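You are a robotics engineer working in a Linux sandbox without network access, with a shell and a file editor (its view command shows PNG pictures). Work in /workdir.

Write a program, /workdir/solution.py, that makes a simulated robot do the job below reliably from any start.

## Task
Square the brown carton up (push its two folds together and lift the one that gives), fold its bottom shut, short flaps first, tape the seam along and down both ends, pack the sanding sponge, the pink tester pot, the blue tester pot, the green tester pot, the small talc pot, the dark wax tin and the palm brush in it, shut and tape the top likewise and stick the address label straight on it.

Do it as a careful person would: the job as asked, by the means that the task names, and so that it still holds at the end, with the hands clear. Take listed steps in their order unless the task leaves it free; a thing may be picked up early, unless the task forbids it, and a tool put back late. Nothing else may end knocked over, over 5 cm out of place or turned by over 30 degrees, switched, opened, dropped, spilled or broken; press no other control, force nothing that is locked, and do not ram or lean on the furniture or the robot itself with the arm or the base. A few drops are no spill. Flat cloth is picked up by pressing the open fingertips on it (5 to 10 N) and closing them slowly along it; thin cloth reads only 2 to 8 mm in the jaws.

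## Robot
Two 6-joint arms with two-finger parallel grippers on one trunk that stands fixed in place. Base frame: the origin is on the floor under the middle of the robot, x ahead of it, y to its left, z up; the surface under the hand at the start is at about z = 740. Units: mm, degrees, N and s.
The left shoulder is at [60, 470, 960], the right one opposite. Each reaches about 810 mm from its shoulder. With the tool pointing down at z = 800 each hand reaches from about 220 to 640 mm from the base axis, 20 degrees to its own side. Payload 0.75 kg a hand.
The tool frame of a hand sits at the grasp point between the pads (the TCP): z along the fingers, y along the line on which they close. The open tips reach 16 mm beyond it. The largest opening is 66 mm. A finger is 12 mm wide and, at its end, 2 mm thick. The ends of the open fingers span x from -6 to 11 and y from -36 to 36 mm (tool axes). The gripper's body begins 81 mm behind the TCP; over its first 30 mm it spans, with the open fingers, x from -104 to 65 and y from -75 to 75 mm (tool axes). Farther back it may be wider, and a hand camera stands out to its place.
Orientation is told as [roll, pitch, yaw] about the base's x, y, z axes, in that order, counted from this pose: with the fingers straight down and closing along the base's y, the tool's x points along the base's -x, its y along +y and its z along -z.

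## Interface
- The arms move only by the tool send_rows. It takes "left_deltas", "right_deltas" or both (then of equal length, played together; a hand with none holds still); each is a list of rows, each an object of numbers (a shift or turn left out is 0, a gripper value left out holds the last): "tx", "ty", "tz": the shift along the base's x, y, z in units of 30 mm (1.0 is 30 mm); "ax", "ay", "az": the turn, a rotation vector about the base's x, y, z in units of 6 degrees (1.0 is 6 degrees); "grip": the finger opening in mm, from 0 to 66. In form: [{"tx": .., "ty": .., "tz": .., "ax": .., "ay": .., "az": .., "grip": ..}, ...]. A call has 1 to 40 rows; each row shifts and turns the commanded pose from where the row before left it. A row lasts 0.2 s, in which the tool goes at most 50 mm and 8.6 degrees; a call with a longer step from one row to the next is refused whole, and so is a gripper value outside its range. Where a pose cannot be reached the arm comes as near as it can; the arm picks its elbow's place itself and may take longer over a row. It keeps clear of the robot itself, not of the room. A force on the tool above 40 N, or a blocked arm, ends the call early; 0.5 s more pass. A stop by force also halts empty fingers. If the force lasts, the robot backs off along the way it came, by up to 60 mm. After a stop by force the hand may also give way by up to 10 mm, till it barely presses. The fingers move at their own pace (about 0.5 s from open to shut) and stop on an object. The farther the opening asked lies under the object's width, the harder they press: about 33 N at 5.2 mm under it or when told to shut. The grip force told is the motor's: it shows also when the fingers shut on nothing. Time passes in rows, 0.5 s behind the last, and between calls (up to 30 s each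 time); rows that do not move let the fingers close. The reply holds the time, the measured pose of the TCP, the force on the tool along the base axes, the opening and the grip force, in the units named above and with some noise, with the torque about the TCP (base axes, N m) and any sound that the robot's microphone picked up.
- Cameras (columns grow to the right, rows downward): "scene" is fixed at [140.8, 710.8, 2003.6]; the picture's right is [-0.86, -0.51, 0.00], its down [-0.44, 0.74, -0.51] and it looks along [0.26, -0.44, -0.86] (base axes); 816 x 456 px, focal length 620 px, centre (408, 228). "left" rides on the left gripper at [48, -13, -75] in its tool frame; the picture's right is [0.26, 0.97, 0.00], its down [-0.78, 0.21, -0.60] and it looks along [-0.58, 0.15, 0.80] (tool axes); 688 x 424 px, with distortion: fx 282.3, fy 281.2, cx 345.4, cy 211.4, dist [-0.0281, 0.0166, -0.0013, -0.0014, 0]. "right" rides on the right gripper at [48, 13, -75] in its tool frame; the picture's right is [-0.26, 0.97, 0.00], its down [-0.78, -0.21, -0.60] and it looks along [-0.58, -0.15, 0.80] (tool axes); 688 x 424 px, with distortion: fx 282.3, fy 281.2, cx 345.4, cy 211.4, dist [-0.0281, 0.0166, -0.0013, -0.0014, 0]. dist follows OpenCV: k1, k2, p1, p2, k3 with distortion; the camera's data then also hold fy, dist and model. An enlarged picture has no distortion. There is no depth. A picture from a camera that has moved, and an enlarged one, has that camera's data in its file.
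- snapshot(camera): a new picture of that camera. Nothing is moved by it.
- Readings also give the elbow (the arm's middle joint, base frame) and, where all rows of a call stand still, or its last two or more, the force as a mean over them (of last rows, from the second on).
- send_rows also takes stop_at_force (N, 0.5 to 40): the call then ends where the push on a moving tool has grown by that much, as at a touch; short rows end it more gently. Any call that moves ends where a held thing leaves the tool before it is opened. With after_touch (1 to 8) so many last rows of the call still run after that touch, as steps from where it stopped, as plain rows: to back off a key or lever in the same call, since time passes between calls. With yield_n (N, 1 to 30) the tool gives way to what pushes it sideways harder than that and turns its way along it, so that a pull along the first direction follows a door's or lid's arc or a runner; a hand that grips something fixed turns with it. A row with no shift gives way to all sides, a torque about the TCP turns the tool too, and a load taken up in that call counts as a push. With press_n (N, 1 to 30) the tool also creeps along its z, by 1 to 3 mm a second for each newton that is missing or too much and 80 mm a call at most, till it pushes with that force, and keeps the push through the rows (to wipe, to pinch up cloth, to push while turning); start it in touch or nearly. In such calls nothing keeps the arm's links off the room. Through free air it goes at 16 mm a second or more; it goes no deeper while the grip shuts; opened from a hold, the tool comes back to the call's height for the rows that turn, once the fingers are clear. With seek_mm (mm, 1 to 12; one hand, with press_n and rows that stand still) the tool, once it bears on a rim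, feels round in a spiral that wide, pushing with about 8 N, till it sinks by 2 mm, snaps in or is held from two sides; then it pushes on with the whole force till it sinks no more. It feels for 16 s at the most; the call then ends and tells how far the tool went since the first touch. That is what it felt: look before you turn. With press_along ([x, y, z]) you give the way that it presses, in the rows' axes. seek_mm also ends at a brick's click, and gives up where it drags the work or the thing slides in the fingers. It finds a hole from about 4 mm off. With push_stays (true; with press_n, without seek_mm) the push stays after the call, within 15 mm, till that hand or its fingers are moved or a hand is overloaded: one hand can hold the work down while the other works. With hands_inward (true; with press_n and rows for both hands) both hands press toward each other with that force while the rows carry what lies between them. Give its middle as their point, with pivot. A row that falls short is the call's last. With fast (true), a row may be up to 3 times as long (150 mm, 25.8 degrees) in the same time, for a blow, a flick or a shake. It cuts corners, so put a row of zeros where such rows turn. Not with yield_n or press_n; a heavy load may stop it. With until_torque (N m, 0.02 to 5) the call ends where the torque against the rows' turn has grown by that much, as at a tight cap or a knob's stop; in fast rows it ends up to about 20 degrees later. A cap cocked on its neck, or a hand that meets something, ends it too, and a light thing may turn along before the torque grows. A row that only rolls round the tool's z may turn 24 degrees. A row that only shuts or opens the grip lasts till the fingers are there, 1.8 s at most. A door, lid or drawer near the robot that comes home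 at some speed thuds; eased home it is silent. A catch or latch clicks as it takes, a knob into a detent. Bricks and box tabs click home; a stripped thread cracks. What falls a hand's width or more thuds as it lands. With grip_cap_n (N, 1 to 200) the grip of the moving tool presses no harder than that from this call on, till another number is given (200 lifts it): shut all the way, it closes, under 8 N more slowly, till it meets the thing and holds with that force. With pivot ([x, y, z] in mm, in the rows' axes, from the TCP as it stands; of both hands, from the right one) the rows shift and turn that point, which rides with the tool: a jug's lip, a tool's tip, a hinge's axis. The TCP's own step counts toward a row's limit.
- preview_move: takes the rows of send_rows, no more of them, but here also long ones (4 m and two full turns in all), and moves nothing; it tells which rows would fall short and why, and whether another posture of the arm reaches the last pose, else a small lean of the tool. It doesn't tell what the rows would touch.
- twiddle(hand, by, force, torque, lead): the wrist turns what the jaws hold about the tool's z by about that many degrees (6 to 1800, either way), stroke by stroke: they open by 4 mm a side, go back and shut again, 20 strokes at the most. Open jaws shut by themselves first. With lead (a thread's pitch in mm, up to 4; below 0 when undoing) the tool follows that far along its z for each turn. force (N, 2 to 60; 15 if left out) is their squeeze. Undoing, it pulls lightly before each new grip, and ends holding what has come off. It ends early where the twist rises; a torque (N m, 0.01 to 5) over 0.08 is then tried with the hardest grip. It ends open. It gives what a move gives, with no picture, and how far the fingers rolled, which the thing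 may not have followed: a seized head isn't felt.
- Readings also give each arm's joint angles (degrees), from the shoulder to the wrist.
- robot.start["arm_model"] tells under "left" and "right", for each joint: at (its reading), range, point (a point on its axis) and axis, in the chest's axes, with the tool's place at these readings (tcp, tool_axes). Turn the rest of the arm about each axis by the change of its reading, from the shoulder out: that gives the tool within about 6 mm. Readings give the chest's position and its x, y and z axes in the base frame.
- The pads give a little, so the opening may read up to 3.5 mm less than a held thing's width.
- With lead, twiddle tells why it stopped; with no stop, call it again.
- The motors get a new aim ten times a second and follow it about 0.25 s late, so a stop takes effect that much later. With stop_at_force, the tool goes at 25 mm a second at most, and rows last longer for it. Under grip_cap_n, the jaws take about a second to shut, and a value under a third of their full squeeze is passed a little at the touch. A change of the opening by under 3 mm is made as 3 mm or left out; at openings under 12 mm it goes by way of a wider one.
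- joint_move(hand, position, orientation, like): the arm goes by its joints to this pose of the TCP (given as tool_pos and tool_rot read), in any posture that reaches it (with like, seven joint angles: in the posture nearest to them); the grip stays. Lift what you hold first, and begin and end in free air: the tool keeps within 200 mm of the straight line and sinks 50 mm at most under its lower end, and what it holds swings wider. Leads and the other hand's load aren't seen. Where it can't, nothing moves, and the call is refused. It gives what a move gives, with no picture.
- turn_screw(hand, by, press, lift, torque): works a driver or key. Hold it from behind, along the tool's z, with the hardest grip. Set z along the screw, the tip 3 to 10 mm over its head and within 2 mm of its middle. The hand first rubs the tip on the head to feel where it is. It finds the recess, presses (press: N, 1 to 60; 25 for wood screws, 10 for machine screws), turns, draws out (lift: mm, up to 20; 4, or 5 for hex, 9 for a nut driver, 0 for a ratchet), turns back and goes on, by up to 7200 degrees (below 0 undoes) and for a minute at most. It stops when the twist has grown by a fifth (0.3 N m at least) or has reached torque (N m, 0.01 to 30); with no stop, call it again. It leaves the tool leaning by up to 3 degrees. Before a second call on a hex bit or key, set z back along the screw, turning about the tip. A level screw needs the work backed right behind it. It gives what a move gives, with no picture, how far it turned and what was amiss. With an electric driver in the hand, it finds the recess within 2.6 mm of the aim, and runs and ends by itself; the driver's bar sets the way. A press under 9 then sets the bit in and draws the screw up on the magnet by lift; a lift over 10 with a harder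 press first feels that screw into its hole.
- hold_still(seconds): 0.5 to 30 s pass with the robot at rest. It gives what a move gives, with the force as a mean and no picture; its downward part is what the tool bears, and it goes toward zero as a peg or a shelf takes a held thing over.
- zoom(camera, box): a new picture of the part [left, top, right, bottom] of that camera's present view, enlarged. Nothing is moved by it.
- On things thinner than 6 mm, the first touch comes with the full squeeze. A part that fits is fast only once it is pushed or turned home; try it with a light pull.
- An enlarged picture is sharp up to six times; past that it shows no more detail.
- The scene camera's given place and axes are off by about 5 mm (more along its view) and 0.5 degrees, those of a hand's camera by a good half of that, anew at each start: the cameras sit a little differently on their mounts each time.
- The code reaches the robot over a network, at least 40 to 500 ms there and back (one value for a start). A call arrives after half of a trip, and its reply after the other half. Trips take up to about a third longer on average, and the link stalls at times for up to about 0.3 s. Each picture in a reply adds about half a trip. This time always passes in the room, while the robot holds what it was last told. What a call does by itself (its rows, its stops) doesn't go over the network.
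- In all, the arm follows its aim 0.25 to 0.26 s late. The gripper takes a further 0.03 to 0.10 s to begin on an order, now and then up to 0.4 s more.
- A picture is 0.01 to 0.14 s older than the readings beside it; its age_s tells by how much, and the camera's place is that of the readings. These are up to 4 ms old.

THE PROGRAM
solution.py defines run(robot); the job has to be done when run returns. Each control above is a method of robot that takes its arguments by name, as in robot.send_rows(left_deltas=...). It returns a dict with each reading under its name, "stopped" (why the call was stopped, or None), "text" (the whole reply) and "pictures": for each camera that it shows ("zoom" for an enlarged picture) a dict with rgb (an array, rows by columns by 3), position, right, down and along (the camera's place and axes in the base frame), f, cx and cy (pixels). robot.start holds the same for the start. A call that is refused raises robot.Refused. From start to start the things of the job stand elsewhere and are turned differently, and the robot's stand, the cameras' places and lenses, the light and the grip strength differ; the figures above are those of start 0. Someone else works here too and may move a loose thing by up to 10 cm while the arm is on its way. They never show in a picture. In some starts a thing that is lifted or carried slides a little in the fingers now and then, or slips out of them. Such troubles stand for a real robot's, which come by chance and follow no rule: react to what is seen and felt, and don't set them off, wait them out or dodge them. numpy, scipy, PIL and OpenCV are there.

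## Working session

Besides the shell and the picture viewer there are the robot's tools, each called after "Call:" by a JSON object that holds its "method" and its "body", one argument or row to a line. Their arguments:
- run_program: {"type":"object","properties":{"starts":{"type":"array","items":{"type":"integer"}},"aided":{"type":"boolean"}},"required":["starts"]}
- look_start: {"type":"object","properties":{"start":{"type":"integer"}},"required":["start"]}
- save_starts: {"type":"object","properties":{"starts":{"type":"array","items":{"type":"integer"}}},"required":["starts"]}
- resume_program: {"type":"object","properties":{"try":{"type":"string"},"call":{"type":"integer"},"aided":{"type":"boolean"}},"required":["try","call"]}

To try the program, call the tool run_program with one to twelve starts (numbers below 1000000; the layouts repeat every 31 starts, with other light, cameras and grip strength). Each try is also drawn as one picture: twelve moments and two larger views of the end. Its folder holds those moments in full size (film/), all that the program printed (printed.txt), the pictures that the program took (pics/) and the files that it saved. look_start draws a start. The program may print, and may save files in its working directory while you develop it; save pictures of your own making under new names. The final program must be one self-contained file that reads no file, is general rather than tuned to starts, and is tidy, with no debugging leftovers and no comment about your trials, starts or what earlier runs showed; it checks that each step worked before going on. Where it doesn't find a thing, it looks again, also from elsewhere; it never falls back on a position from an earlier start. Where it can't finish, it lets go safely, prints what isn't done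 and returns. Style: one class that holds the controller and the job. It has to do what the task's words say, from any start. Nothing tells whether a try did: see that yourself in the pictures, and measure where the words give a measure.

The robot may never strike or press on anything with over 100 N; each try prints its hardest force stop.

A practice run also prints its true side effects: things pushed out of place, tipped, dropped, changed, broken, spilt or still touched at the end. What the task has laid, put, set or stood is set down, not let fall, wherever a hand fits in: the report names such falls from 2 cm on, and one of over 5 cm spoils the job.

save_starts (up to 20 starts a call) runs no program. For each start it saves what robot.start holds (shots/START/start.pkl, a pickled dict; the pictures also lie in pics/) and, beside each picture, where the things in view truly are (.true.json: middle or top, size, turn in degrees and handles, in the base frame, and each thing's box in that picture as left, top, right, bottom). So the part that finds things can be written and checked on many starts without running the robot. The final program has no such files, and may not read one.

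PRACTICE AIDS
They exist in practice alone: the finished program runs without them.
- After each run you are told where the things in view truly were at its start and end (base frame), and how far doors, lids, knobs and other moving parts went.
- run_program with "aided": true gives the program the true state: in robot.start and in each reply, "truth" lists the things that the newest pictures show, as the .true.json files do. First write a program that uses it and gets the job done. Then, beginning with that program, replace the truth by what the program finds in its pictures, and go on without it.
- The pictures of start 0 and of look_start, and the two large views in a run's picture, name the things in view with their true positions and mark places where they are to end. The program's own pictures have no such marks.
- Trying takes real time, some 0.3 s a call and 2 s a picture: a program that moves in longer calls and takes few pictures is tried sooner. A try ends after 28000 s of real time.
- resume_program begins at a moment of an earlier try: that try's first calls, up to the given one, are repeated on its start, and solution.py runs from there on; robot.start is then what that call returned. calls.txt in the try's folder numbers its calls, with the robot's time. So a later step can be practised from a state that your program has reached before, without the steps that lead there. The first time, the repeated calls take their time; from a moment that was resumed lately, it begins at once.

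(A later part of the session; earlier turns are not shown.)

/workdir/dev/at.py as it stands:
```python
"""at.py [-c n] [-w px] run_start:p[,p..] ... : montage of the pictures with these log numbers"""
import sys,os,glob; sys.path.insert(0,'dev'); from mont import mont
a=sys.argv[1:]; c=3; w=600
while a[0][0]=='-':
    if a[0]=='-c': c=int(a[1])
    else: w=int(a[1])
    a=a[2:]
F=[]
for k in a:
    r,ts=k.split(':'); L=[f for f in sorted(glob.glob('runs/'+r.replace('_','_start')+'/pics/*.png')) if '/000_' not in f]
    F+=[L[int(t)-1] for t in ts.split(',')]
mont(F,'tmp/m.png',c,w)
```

View /workdir/tmp/m.png

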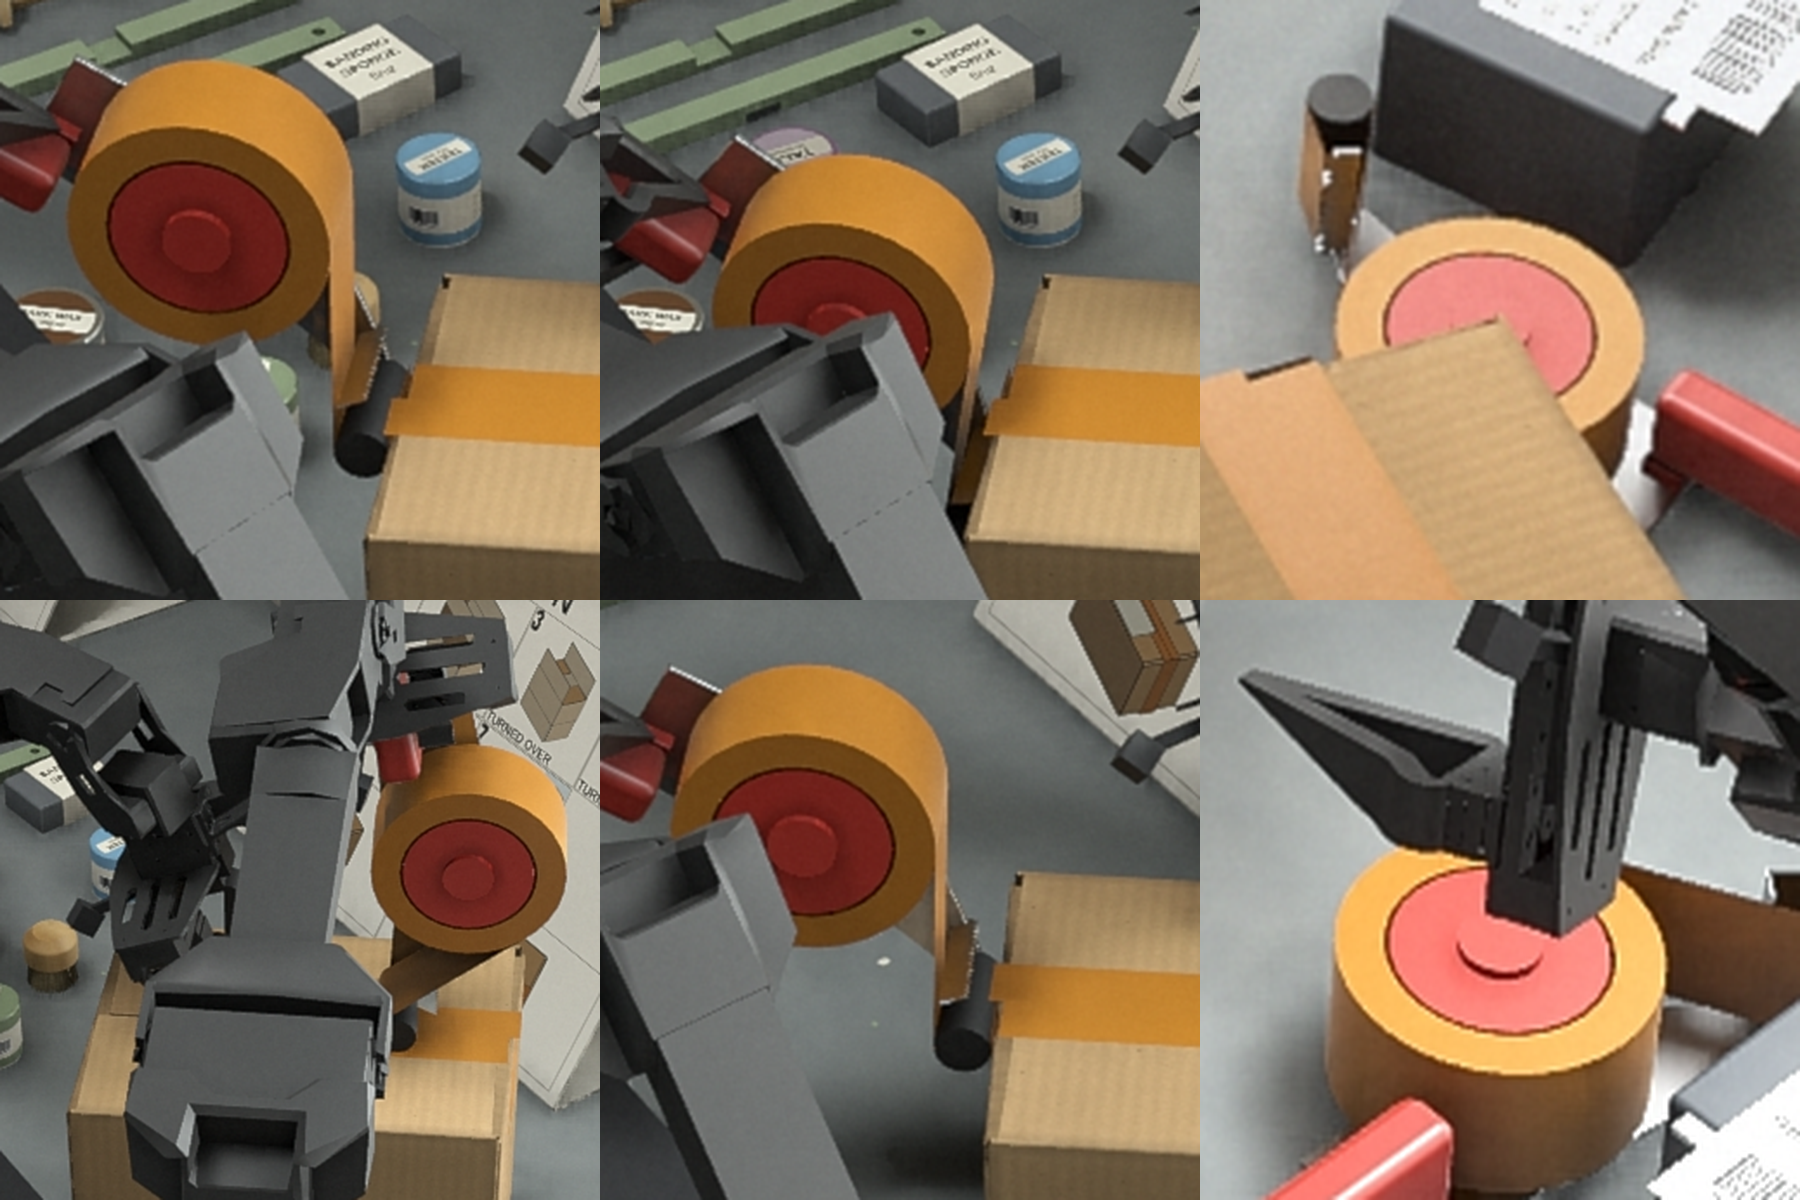

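```bash
cd /workdir; for s in 1 8 5 10 16; do echo "-- $s"; awk 'index($0,"=== 15 "){p=1} p' runs/084_start$s/log.txt | grep -E '>>|label|LET|=== |stopped' | cut -c1-130 | sed -e 's/\.\]/]/g; s/\. / /g; s/  */ /g; s/\[ /[/g; s/yaw.*V+.*//'; done
```

```text
-- 1
 947 === 15 shut and tape the top: call 484 real 1380 cpu 29
1048 >> shut p131 [432 -86 797] 
1184 === 16 stick the label on: call 589 real 1765 cpu 36
1188 label seen [-72 50 4] 0.0 0.15
1188 label on top [291 -170 298] yaw 36.54 tilt 0
1198 label [442 -510] -3 sc 0.56 err [1 2] -93.0
1198 label plan (39, -10, np.float64(-33.97279632220197)) 10.74
1208 >> before p151 [431 -85 797] 
1212 >> held p152 [431 -85 797] 
1220 >> peeled p153 [431 -85 797] 
1233 >> laid p154 [431 -85 797] 
1236 !! short left row 11 (row 11: the arm would meet the other arm; short by 6.0 mm and 1.0 degrees) ['persist', 'stick_label'
1239 >> pressed p155 [431 -85 797] 
1243 !! short right row 4 (row 4: the arm would meet the other arm; short by 17.0 mm and 0.0 degrees) ['persist', 'stick_label',
1245 !! short right row 2 (row 2: the arm would meet the other arm; short by 23.0 mm and 0.0 degrees) ['lay_label', 'park', 'swi
1270 label seen [-1 2 4] 0.0 0.48
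1270 label on top [20 12 18] yaw -1.36 tilt 0
1308 >> done p159 [431 -85 797] 
1308 === 17 put the gun back: call 643 real 2055 cpu 38
-- 8
 918 === 15 shut and tape the top: call 423 real 1356 cpu 26
 973 >> trouble p112 [368 21 797] 
 973 !! LET GO <run_path>.Mishap: a short flap has sprung up again ['seal', 'tuck_short_flaps']
1034 >> trouble p122 [368 21 797] 
1034 !! LET GO <run_path>.Mishap: a short flap has sprung up again ['seal', 'tuck_short_flaps']
1096 >> trouble p132 [368 21 797] 
1096 !! LET GO <run_path>.Mishap: a short flap has sprung up again ['seal', 'tuck_short_flaps']
1158 >> trouble p142 [368 21 797] 
1158 !! LET GO <run_path>.Mishap: a short flap has sprung up again ['seal', 'tuck_short_flaps']
1218 >> trouble p152 [368 21 797] 
1218 !! LET GO <run_path>.Mishap: a short flap has sprung up again ['seal', 'tuck_short_flaps']
 def let_go(s): s.dev_log('!! LET GO',traceback.format_exc().strip().split('\n')[-1][:150],[f.name for f in traceback.extract_t
-- 5
 808 === 15 shut and tape the top: call 422 real 1259 cpu 26
 907 >> shut p118 [437 21 797] 
1027 === 16 stick the label on: call 523 real 1632 cpu 31
1029 label seen [-65 56 4] 0.0 0.28
1029 label on top [313 -184 148] yaw 44.87 tilt 0
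1033 !! short left row 9 (row 9: the arm can't take that pose from this posture; short by 4.0 mm and 0.0 degrees) ['persist', '
1036 !! short left row 7 (row 7: the arm can't take that pose from this posture; short by 11.0 mm and 0.0 degrees) ['persist', 
1070 >> done p132 [437 21 797] 
1070 === 17 put the gun back: call 540 real 1686 cpu 32
-- 10
1155 === 15 shut and tape the top: call 600 real 1654 cpu 36
1256 >> shut p159 [445 -44 797] 
1381 === 16 stick the label on: call 698 real 1996 cpu 41
1383 label seen [-67 56 4] 0.0 0.24
1383 label on top [272 189 -238] yaw -41.68 tilt 0
1390 label [529 -420] 6 sc 0.55 err [-1 3] -84.0
1390 label plan (25, -10, np.float64(-29.933416203985402)) 15.42
1390 !! short right row 10 (row 10: the arm can't take that pose from this posture; short by 12.0 mm and 7.0 degrees) ['lay_labe
1398 >> before p176 [446 -44 797] 
1402 >> held p177 [446 -44 797] 
1409 >> peeled p178 [446 -44 797] 
1420 >> laid p179 [445 -45 797] 
1428 >> pressed p180 [446 -45 797] 
1433 !! short right row 4 (row 4: the arm would meet the other arm; short by 13.0 mm and 0.0 degrees) ['persist', 'stick_label',
1434 !! short right row 2 (row 2: the arm would meet the other arm; short by 20.0 mm and 0.0 degrees) ['lay_label', 'park', 'swi
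1436 !! stopped stopped (right hand): the arm was blocked; the commanded pose is now the measured one
1439 >> trouble p181 [485 -14 797] 
1439 !! LET GO <run_path>.Blocked: an arm has not got there ['stick_label', 'lay_label', 'park', 'swing', 'leave_way_to_robot']
1450 label seen [-3 -4 4] 0.0 0.45
1450 label on top [21 13 8] yaw 12.43 tilt 0
-- 16
 982 === 15 shut and tape the top: call 447 real 1330 cpu 27
1097 >> shut p123 [452 -49 797] 
1240 >> trouble p134 [452 -50 797] 
1240 !! LET GO <run_path>.Mishap: the tape has not taken ['seal']
1264 >> shut p140 [455 -43 797] 
1409 === 16 stick the label on: call 630 real 1996 cpu 36
1413 label seen [82 135 4] 30.0 0.11
1413 label on top [338 -17 -283] yaw -38.04 tilt 0
1424 label [524 -465] -2 sc 0.60 err [3 1] -90.0
1424 label plan (25, -10, np.float64(-30.956997243492392)) 14.87
1424 !! short right row 26 (row 26: the arm can't take that pose from this posture; short by 8.0 mm and 4.0 degrees) ['lay_label
1437 >> before p157 [455 -43 797] 
1441 >> held p158 [455 -43 797] 
1449 >> peeled p159 [455 -43 797] 
1462 >> laid p160 [456 -43 797] 
1469 >> pressed p161 [456 -44 797] 
1477 !! short right row 19 (row 19: the arm can't take that pose from this posture; short by 5.0 mm and 1.0 degrees) ['lay_label
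```

```bash
cd /workdir; python3 dev/at.py -c 3 -w 660 084_1:131,152,153,154,155,159 084_10:159,179,180,181 084_5:132 084_8:112
```

```text
(no output)
```

View /workdir/tmp/m.png

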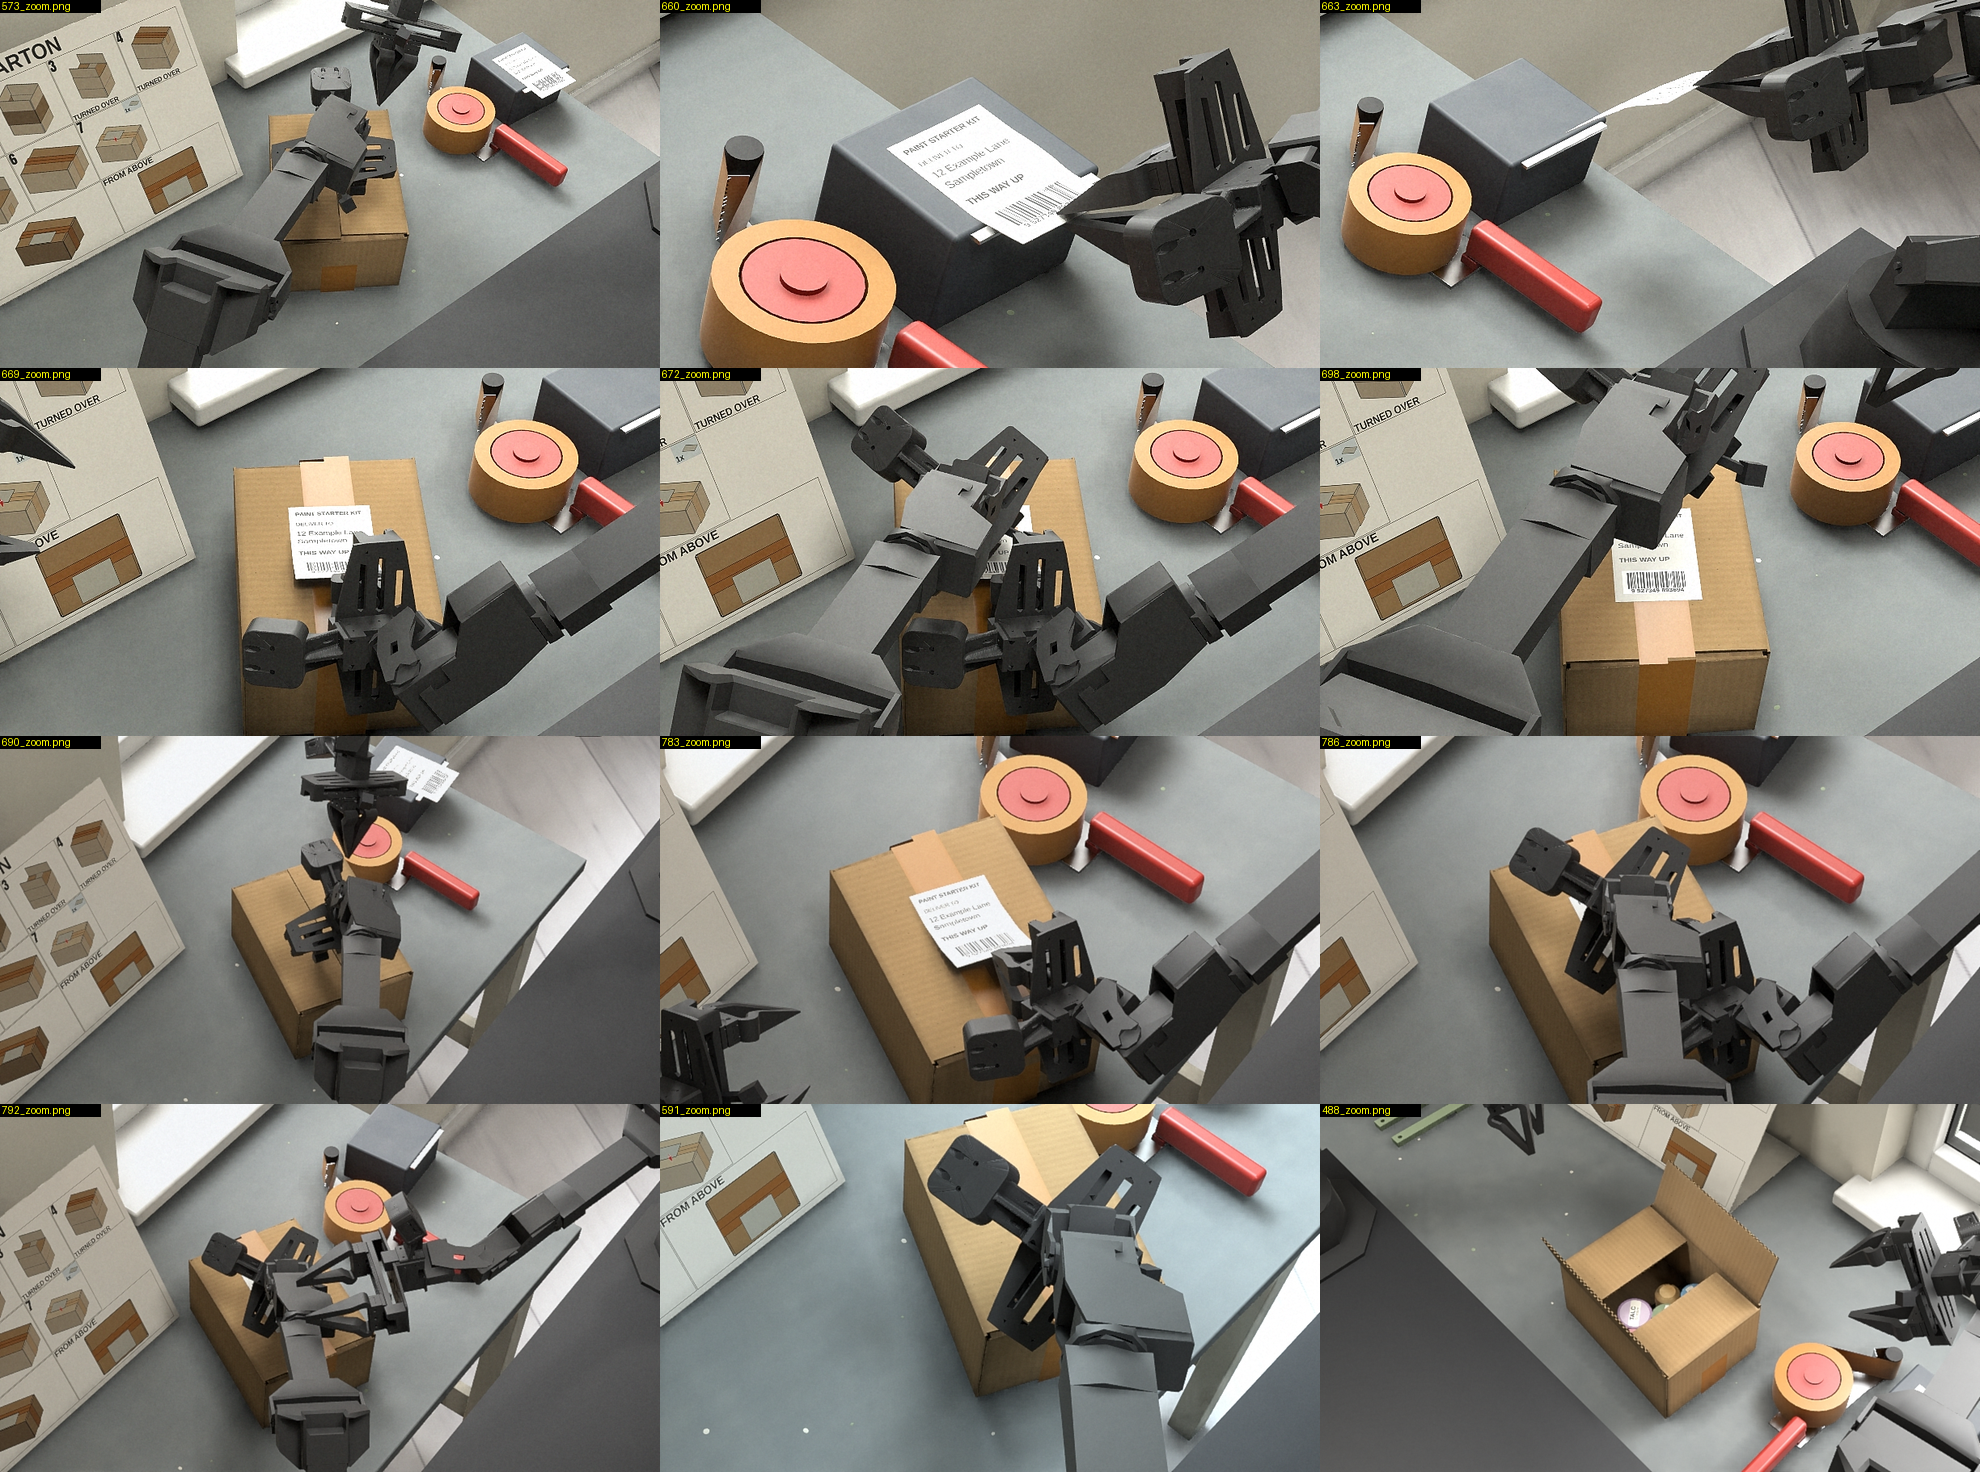

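```bash
cd /workdir; cat src/n_look.py src/d_find.py
```

```text
    # ---- Looking ----

    def shoot(self, camera, middle=None, half=330.0):
        """A picture by a hand's camera or the scene camera, the latter enlarged to the part around a middle."""
        if middle is None:
            reply = self.robot.snapshot(camera=camera)
        else:
            whole = self.overview.view
            size = np.array(whole.rgb.shape[1::-1])
            part = size * min(2 * half * whole.f / norm(middle - whole.eye) / size[1], 1)
            corner = np.clip(project(whole, middle) - part / 2, 0, size - part)
            reply = self.robot.zoom(camera=camera, box=[int(k) for k in (*corner, *(corner + part))])
        return self.shot_in(reply, camera)

    def shot_in(self, reply, camera):
        view = view_of(reply["pictures"]["zoom" if "zoom" in reply["pictures"] else camera])
        if camera == "scene":
            return Shot(camera, view, None)
        angles = self.read_angles(camera, reply)
        return Shot(camera, blot_fingers(view, *forward(camera, angles), self.gap(camera)), angles)

    def view(self, camera, *part):
        return corrected(self.shoot(camera, *part), self.errors[camera])

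    def park(self, *hands):
        self.swing({hand: (np.array([280.0, -SIDE[hand] * 620, 1090.0]), axes(leaning(EX, 15), -EX)) for hand in hands}, dict.fromkeys(hands, 66))

    def viewpoints(self, hand, target, count, near=0, far=260, border=None, sides=(135, 180, 225)):
        """Poses, on a hand's side of a border, from which its camera sees the target: one that leaves the scene camera its view, and others unlike it."""
        eyes = [np.array([x, -SIDE[hand] * y, z]) for x in (270, 340, 410) for y in range(-50, 701, 60) for z in (1030, 1120)]
        poses, angles, aside, ray = [], [], [], unit(self.overview.view.eye - target)
        for pose in (viewing(hand, eye, target, heading(side)) for eye in eyes if near <= norm((eye - target)[:2]) < far for side in sides):
            q = postures(hand, pose)[0]
            centres, radii = arm_balls(hand, q)
            apart = border is None or (SIDE[hand] * (border - centres[:, 1]) - radii).min() > 10
            if q[4] > 30 and apart and self.ease(hand, [pose], 0, ("goods",) if border is None else ("goods", "arm")) > 30:
                poses.append(pose)
                angles.append(q)
                aside.append(np.linalg.norm(np.cross(centres - target, ray), axis=1).min())
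        if not poses:
            return []
        angles = np.array(angles)
        chosen, weighted = [np.argmax(np.minimum(aside, 200) - np.abs(angles[:, 3:6:2]).sum(axis=1))], angles * [2, 2, 1, 1, 1, 0.5]
        while len(chosen) < count:
            chosen.append(np.argmax(np.linalg.norm(weighted[:, None] - weighted[chosen], axis=2).min(axis=1)))
        order = min(permutations(chosen), key=lambda order: np.abs(np.diff([self.goal[hand], *angles[list(order)]], axis=0)).max(axis=1).sum())
        return [poses[k] for k in order]

    def tour(self, **viewpoints):
        """Pictures by the hands' cameras from their viewpoints."""
        shots = []
        for k in range(max(map(len, viewpoints.values()))):
            poses = {hand: own[k] for hand, own in viewpoints.items() if k < len(own)}
            self.swing(poses, dict.fromkeys(poses, 66))
            shots += [self.shoot(hand) for hand in poses]
        return shots

    def views_of(self, shots):
        return [corrected(shot, self.errors[shot.camera]) for shot in shots]

    def expect(self, carton=None, **changes):
        """Notes how the carton stands now."""
        self.carton = (carton or self.carton)._replace(**changes)
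        self.blocks["carton"] = block_round(solids_of(self.carton), about_z(self.carton.yaw))

    def find_carton(self, *otherwise, hands=HANDS):
        """Measures the carton, which is as expected or else differs from that in one of the given ways."""
        guesses = [self.carton] + [self.carton._replace(**changes) for changes in otherwise]
        for count, radius, turns in ((1, 120, (-12, 0, 12)), (2, 240, range(-45, 46, 15)), (3, 240, range(-75, 91, 15))):
            rim = self.carton.rim
            shots = self.tour(**{hand: self.viewpoints(hand, rim, count, 220, 380, rim[1] if len(hands) > 1 else None) for hand in hands})
            views = self.views_of(shots + [self.shoot("scene", rim, radius + 170)])
            fits = [fit_carton(views, seek_carton(views, guess, radius, turns)) for guess in guesses]
            carton, share = fits[likeliest(views, [carton for carton, _ in fits])]
            self.dev_carton('find', views, guesses, carton, share)
            if share > 0.3 - 0.03 * count:
                self.expect(carton)
                return views
        raise Mishap("the carton is not to be seen")

    def approach(self, way, opening):
        """Brings the hands to way(rim, yaw) beside the carton, and anew if that is moved meanwhile; gives its rim and yaw."""
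        for _ in range(3):
            before, poses = self.carton, way(*self.carton[:2])
            self.swing(poses, dict.fromkeys(poses, opening))
            views = [self.view(hand) for hand in poses] + [self.view("scene", before.rim, 280)]
            (seen, share), (same, _) = (fit_carton(views, guess) for guess in (seek_carton(views, before, 120), before))
            self.dev_carton('approach', views, [before], seen, share)
            seen = (same, seen)[likeliest(views, [same, seen])]
            if norm(seen.rim - before.rim) < 15:
                return before[:2]
            self.expect(seen)
            self.find_carton()
            if norm(self.carton.rim - before.rim) < 8:
                poses = way(*self.carton[:2])
                self.swing(poses, dict.fromkeys(poses, opening))
                return self.carton[:2]
        raise Mishap("the carton does not stay in its place")

    def search(self, what, spot, least, hand, middle, views=()):
        """What spot(views) finds with a high enough score, looking from more and more places."""
        found = None
        for count in (0, 3, 5) if views else (2, 3, 5):
            if count:
                views = [*views, *self.views_of(self.tour(**{hand: self.viewpoints(hand, middle, count, 0, 200 + 30 * count)})), self.view("scene", middle)]
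            before, found = found, spot(views)
            self.dev_found(what, found)
            if found.score > least * (0.6 if before and norm(found.place - before.place) < 8 else 1):
                return found
        raise Mishap(f"the {what} is not to be seen")

    # ---- Finding the things ----

    def look_round(self):
        """Pictures of the flat carton by both hands, and of what lies to either side of it."""
        middle, round_about = self.carton.rim, range(0, 360, 45)
        beside, among = middle + [60, -370, 50], middle + [0, 360, 0]
        self.park("right")
        shots = self.tour(left=self.viewpoints("left", middle, 6, 0, 300, middle[1] - 140, round_about),
                          right=self.viewpoints("right", beside, 4, 0, 220, middle[1] - 140))
        self.swing({"left": self.viewpoints("left", among, 1, 0, 260, middle[1] + 200)[0]})
        shots += self.tour(left=self.viewpoints("left", among, 4, 0, 260, middle[1] + 140),
                           right=self.viewpoints("right", middle, 6, 0, 300, middle[1] + 140, round_about))
        self.park(*HANDS)
        return shots + [self.shoot("scene", middle, 480)]

    def calibrate(self, shots):
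        """Finds the errors of joints and cameras from pictures of the flat carton; tells whether they agree."""
        carton = seek_carton(self.views_of(shots), self.carton, 120, (-10, -5, 0, 5, 10))

        def errors(values):
            return dict(zip(("scene", *HANDS), np.split(values[3:], [6, 18])))

        def lying(values):
            return carton._replace(rim=at_height(values, LYING), yaw=values[2])

        def stage(values):
            solids = solids_of(lying(values))
            return [Sight(corrected(shot, errors(values)[shot.camera]), solids, brownness) for shot in shots]

        arm = [2.0] * 3 + [0.3] * 3 + [1.0, 0.6, 0.7, 3.0, 2.0, 2.0]
        values, shares = fit(stage, [*carton.rim[:2], carton.yaw] + [0] * 30, [15, 15, 3] + [5] * 3 + [0.5] * 3 + arm * 2,
                             (60, 50, 40, 30, 20, 12, 6, 3, 3))
        self.dev_calibration(shots, values, shares)
        self.expect(lying(values))
        if any(sum(share > 0.2 for shot, share in zip(shots, shares) if shot.camera == hand) < 4 for hand in HANDS):
            return False
        for hand in HANDS:
            self.goal[hand] = self.goal[hand] + errors(values)[hand][6:] - self.errors[hand][6:]
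        self.errors = errors(values)
        return True

    def find_gun(self, middle, views=()):
        self.note_gun(self.search("tape gun", lambda views: spot_gun(views, middle, 260), 0.5, "right", middle, views))

    def note_gun(self, gun):
        self.gun = gun
        self.blocks["roll"] = upright_block(gun.place + about_z(gun.yaw) @ GUN_ROLL, gun.yaw, 50, 50, 797)
        self.blocks["gun"] = upright_block(gun.place + about_z(gun.yaw) @ [-135, 15, 0], gun.yaw, 160, 28, 790)

    def find_label(self, middle, views=()):
        self.label = self.search("label", lambda views: spot_label(views, at_height(middle, LABEL_HEIGHT), 170), 0.25, "right", middle, views)
        self.blocks["feeder"] = upright_block(self.label.place + 25 * heading(self.label.yaw), self.label.yaw, 65, 60, LABEL_HEIGHT)

    def may_hold_goods(self, points):
        """Tells of points whether they lie in this job's part of the bench and beside the carton."""
        beside = block_distance(at_height((0, 0), self.blocks["carton"][0][2]) + points.reshape(-1, 3) * [1, 1, 0], self.blocks["carton"]) > 0
        return beside.reshape(points.shape[:-1]) & np.all((points[..., :2] > self.bench[0]) & (points[..., :2] < self.bench[1]), axis=-1)

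    def find_good(self, name, views=(), anywhere=False):
        """Looks for one of the goods near its last place and then all over the bench."""
        least = 0.85 if GOODS[name].hue is None else 0.5 if GOODS[name].banded else 0.4

        def spot(views):
            near = None if anywhere else spot_good(name, views, self.goods[name].place, 160, self.may_hold_goods)
            return near if near and near.score > least else spot_good(name, views, np.mean(self.bench, axis=0), 380, self.may_hold_goods)

        middle = at_height(self.bench[1] - [190, 230], TABLE) if anywhere else self.goods[name].place
        self.goods[name] = self.search(name, spot, least, "left", middle, views)

    def survey(self):
        """Finds the carton, the gun, the label, the leaflet behind them and the goods."""
        views = self.views_of([self.shot_in(self.robot.start, camera) for camera in self.errors])
        self.expect(self.carton or seek_carton(views, Carton(np.array([390.0, 0.0, LYING]), -90.0, 2.0, np.zeros(4)), 200, range(-30, 41, 10)))
        self.dev_log('rough', self.carton)
        shots = self.look_round()
        if not self.calibrate(shots):
            raise Mishap("the flat carton is not to be seen")
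        views = self.views_of(shots)
        self.find_gun(self.carton.rim + 290 * heading(self.carton.yaw), views)
        self.gun_home, roll = self.gun, self.blocks["roll"][0]
        above = [view for view in views if norm((view.eye - roll - [30, -150, 0])[:2]) < 270]
        self.find_label(roll + [30, -150, 75], above)
        among = roll + [-50, 640, 0]
        self.leaflet = self.search("leaflet", lambda views: spot_leaflet(views, roll + [140, 540, 0], 100), 0.25, "left", among, views)
        foot, slope = self.leaflet.place, about_z(self.leaflet.yaw) @ about_y(27)
        self.bench = np.array([[roll[0] - 248, roll[1] + 50], [foot[0] + 25, roll[1] + 820]])
        self.blocks["leaflet"] = (foot + slope @ [100, 290, 150], slope, np.array([100, 500, 150.0]))
        self.blocks["sill"] = upright_block(roll + 427 * EX, 0, 200, 1200, 815)
        self.blocks["back"] = upright_block(roll + 517 * EX, 0, 200, 1200, 2000)
        for name in GOODS:
            self.find_good(name, views, anywhere=True)


def ramp(values, low, high):
    return np.clip((values - low) / (high - low), 0, 1)


def hued(plan, hue, strength):
    """How well each point of a plan has a hue (0 is reddish, 110 green, -130 blue) of at least some strength."""
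    red, green, blue = np.moveaxis(plan / (plan.mean(axis=-1, keepdims=True) + 1e-3), -1, 0)
    a, b = red - green, (red + green) / 2 - blue
    return ramp(np.hypot(a, b), strength / 2, strength) * ramp(np.abs(wrap(np.degrees(np.arctan2(b, a)) - hue)), 22, 10)


def lightness(plan):
    """A plan's brightness, with broad shadows taken out."""
    light = plan.mean(axis=-1)
    return light / np.clip(cv2.medianBlur((light * 100).clip(0, 255).astype(np.uint8), 61) / 100, 0.5, 1).astype(np.float32)


def whiteness(plan):
    return ramp(lightness(plan), 1.2, 1.5) * ramp(np.ptp(plan, axis=-1) / (plan.mean(axis=-1) + 1e-3), 0.3, 0.2)


def cover(image, extent, shape, yaw=0.0):
    """The mean of a plan's image over shape(along, across), laid at each of its points."""
    grid = np.arange(-extent, extent + 1, PLAN_STEP)
    c, s = cos_sin(yaw)
    kernel = shape(grid[:, None] * c + grid * s, grid * c - grid[:, None] * s).astype(np.float32)
    return cv2.filter2D(image.astype(np.float32), -1, kernel / kernel.sum(), borderType=cv2.BORDER_REPLICATE)


def disc(image, inner, outer):
    return cover(image, 60, lambda a, b: (np.hypot(a, b) >= inner) & (np.hypot(a, b) < outer))


def border(image, length, width, inner, outer, yaw):
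    """The mean over a band that runs round a rectangle, from inner to outer beyond its edge."""
    def band(a, b):
        beyond = np.maximum(np.abs(a) - length / 2, np.abs(b) - width / 2)
        return (beyond >= inner) & (beyond < outer)

    return cover(image, 2 * int(np.hypot(length, width) / 4 + outer + 2), band, yaw)


Found = namedtuple("Found", "place yaw score")


def best_of(points, score, yaws=(0.0,)):
    """The point of a plan and the yaw at which score(yaw) is highest."""
    maps = [score(yaw) for yaw in yaws]
    k = np.argmax([image.max() for image in maps])
    return Found(points[np.unravel_index(np.argmax(maps[k]), maps[k].shape)], float(yaws[k]), float(maps[k].max()))


def spot_good(name, views, middle, half, allowed):
    """One of the goods, by its top; allowed(points) tells where it can be."""
    good = GOODS[name]
    points, plan = ground_plan(views, middle, half, TABLE + good.height)
    white, free = whiteness(plan), allowed(points)
    if good.hue is None:
        bluish = np.clip((plan[..., 2] - plan[..., 0]) / (plan.mean(axis=-1) + 1e-3), -0.04, 0.08) * 4
        plain = free * ramp(disc(ramp(np.ptp(plan, axis=-1) / (plan.mean(axis=-1) + 1e-3), 0.15, 0.3), 0, 24), 0.3, 0.1)

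        def sponge(yaw):
            ends, sides = (cover(bluish, 54, lambda a, b: (np.abs(np.abs(a) - 35) < 8) & (np.abs(b) < 22), yaw + k) for k in (0, 90))
            return plain * (border(white, 50, 50, -10, 0, yaw) - border(white, 50, 50, 0, 10, yaw) + ends - sides)

        return best_of(points, sponge, np.arange(-90, 90, 6))
    own, radius = hued(plan, good.hue, good.strength), good.width / 2
    if good.banded:
        top, needs = np.maximum(own, white), ramp(disc(own, 0, radius), 0, 0.25) * ramp(disc(white, 0, radius), -0.05, 0.15)
    else:
        top, needs = own, ramp(disc(white, 0, radius), 0.25, 0.1)
    return best_of(points, lambda _: free * needs * (disc(top, 0, radius) - disc(top, radius, radius + 9)))


def discs(name, found):
    """Middles and radii of discs that cover one of the goods."""
    if GOODS[name].hue is None:
        return [(found.place + side * 22 * heading(found.yaw), 32.0) for side in (-1, 1)]
    return [(found.place, GOODS[name].width / 2)]


def spot_label(views, middle, half, yaw=0.0):
    """The label, lying level at the height of the middle and turned by less than 30 degrees from the yaw."""
    points, plan = ground_plan(views, middle, half, middle[2])
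    light, size = np.log(plan.min(axis=-1) + 0.2), (2 * LABEL_HALF, 76)
    return best_of(points, lambda yaw: border(light, *size, -6, 0, yaw) - border(light, *size, 0, 6, yaw), yaw + np.arange(-30, 31, 1.5))


def spot_leaflet(views, middle, half):
    """The middle of the leaflet's lower edge."""
    points, plan = ground_plan(views, middle, half + 260, TABLE)
    white = whiteness(plan)

    def foot(yaw):
        on = cover(white, 260, lambda a, b: (a > 0) & (a < 20) & (np.abs(b) < 210), yaw)
        return on - cover(white, 260, lambda a, b: (np.abs(a) < 20) & (np.abs(b) < 250) & ((a < 0) | (np.abs(b) > 210)), yaw)

    return best_of(points, lambda yaw: foot(yaw) * (np.abs(points - middle)[..., :2].max(axis=-1) < half), np.arange(-12, 13, 2))


def gun_solids(roller, frame):
    """The gun's roll and handle."""
    return [roller + solid @ frame.T for solid in (cylinder(GUN_ROLL - 25 * EZ, 53.6, 50.0), cuboid(GUN_HANDLE, 64 * EX, 9.2 * EY, 16 * EZ))]


def spot_gun(views, middle, half):
    """The gun's roller as it lies, by the red of its hub and handle."""
    points, plan = ground_plan(views, middle, half, ROLLER_HEIGHT + 25)
    red = hued(plan, 25, 0.3)
    ahead, aside = (GUN_HANDLE - GUN_ROLL)[:2]
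    hub = disc(red, 0, 36) - disc(red, 42, 54)
    place, yaw, score = best_of(points, lambda yaw: (hub + cover(red, 200, lambda a, b: (np.abs(a - ahead) < 60) & (np.abs(b - aside) < 12), yaw)) / 2,
                                np.arange(-30, 31, 3))
    return fit_gun(views, place, yaw)._replace(score=score)


def fit_gun(views, roll, yaw):
    def roller(p):
        return at_height(p, ROLLER_HEIGHT) - about_z(p[2]) @ GUN_ROLL

    def stage(p):
        return [Sight(view, gun_solids(roller(p), about_z(p[2])), brownness) for view in views]

    values, shares = max((fit(stage, [*roll[:2], yaw + by], [8, 8, 5], (14, 10, 6, 3, 3)) for by in (-8, 0, 8)), key=lambda pair: pair[1].sum())
    return Found(roller(values), values[2], shares.max())


def seek_carton(views, guess, radius, turns=(0,)):
    """The carton, shifted and turned to where it best covers what is brown."""
    height = guess.rim[2] + (HALF_WIDTH * cos_sin(guess.skew)[1] if guess.rim[2] == LYING else 0)
    turned = [guess._replace(yaw=guess.yaw + by) for by in turns]
    sought = [seek([Sight(view, solids_of(carton), None) for view in views], looks_brown, height, radius, radius / 12) for carton in turned]
    best = np.argmax([score for _, score in sought])
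    return turned[best]._replace(rim=guess.rim + sought[best][0])


def fit_carton(views, guess):
    """The carton as it best fits the views, and the share of its outline that fits."""
    def carton(p):
        return Carton(at_height(p, guess.rim[2]), p[2], p[3], p[4:])

    lying = guess.rim[2] == LYING
    spread = [15, 15, 6, 3 if not lying else 10 if guess.skew > 10 else 0.5] + [0 if lying else 12] * 4
    values, shares = fit(lambda p: [Sight(view, solids_of(carton(p)), brownness) for view in views],
                         [*guess.rim[:2], guess.yaw, guess.skew, *guess.folds], spread, (40, 30, 20, 12, 6, 3, 3))
    return carton(values), float(np.mean(np.sort(shares)[len(shares) // 3:]))


def likeliest(views, cartons):
    """The number of the carton that covers most brown and least else in the views; the first has the benefit of a doubt."""
    scores = -600.0 * np.sign(np.arange(len(cartons)))
    for view in views:
        light = view.rgb.sum(axis=-1)
        evidence = np.where(brownness(view.rgb) > 0.11, 1.0, -3.0 * (light > 0.7 * np.median(light[light > 30])))
        scale = view.f / norm(cartons[0].rim - view.eye)
        scores += [evidence[silhouette(view, solids_of(carton)) > 0].sum() / scale**2 for carton in cartons]
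    return int(np.argmax(scores))


def tape_seen(views, carton):
    """How much more orange than the card beside it the seam is, and the middle of either end; nan for what no view shows."""
    top, (u, v) = carton.rim + 3.5 * EZ, level_axes(carton.yaw)
    faces = [(EZ, top + np.outer(np.linspace(-110, 110, 12), u))]
    faces += [(end * u, top + end * CORNER[0] * u - np.outer(np.linspace(14, 36, 6), EZ)) for end in (-1, 1)]
    found = []
    for normal, points in faces:
        gains = []
        for view in views:
            strip, *beside = (brownness(sample(view.rgb, project(view, points + aside * v))) for aside in (0, -55, 55))
            shown = np.minimum(strip, np.max(beside, axis=0)) > 0.08
            if unit(view.eye - points[0]) @ normal > 0.2 and shown.mean() > 0.6:
                gains.append(np.median((strip - np.max(beside, axis=0))[shown]))
        found.append(max(gains, default=np.nan))
    return np.array(found)
```

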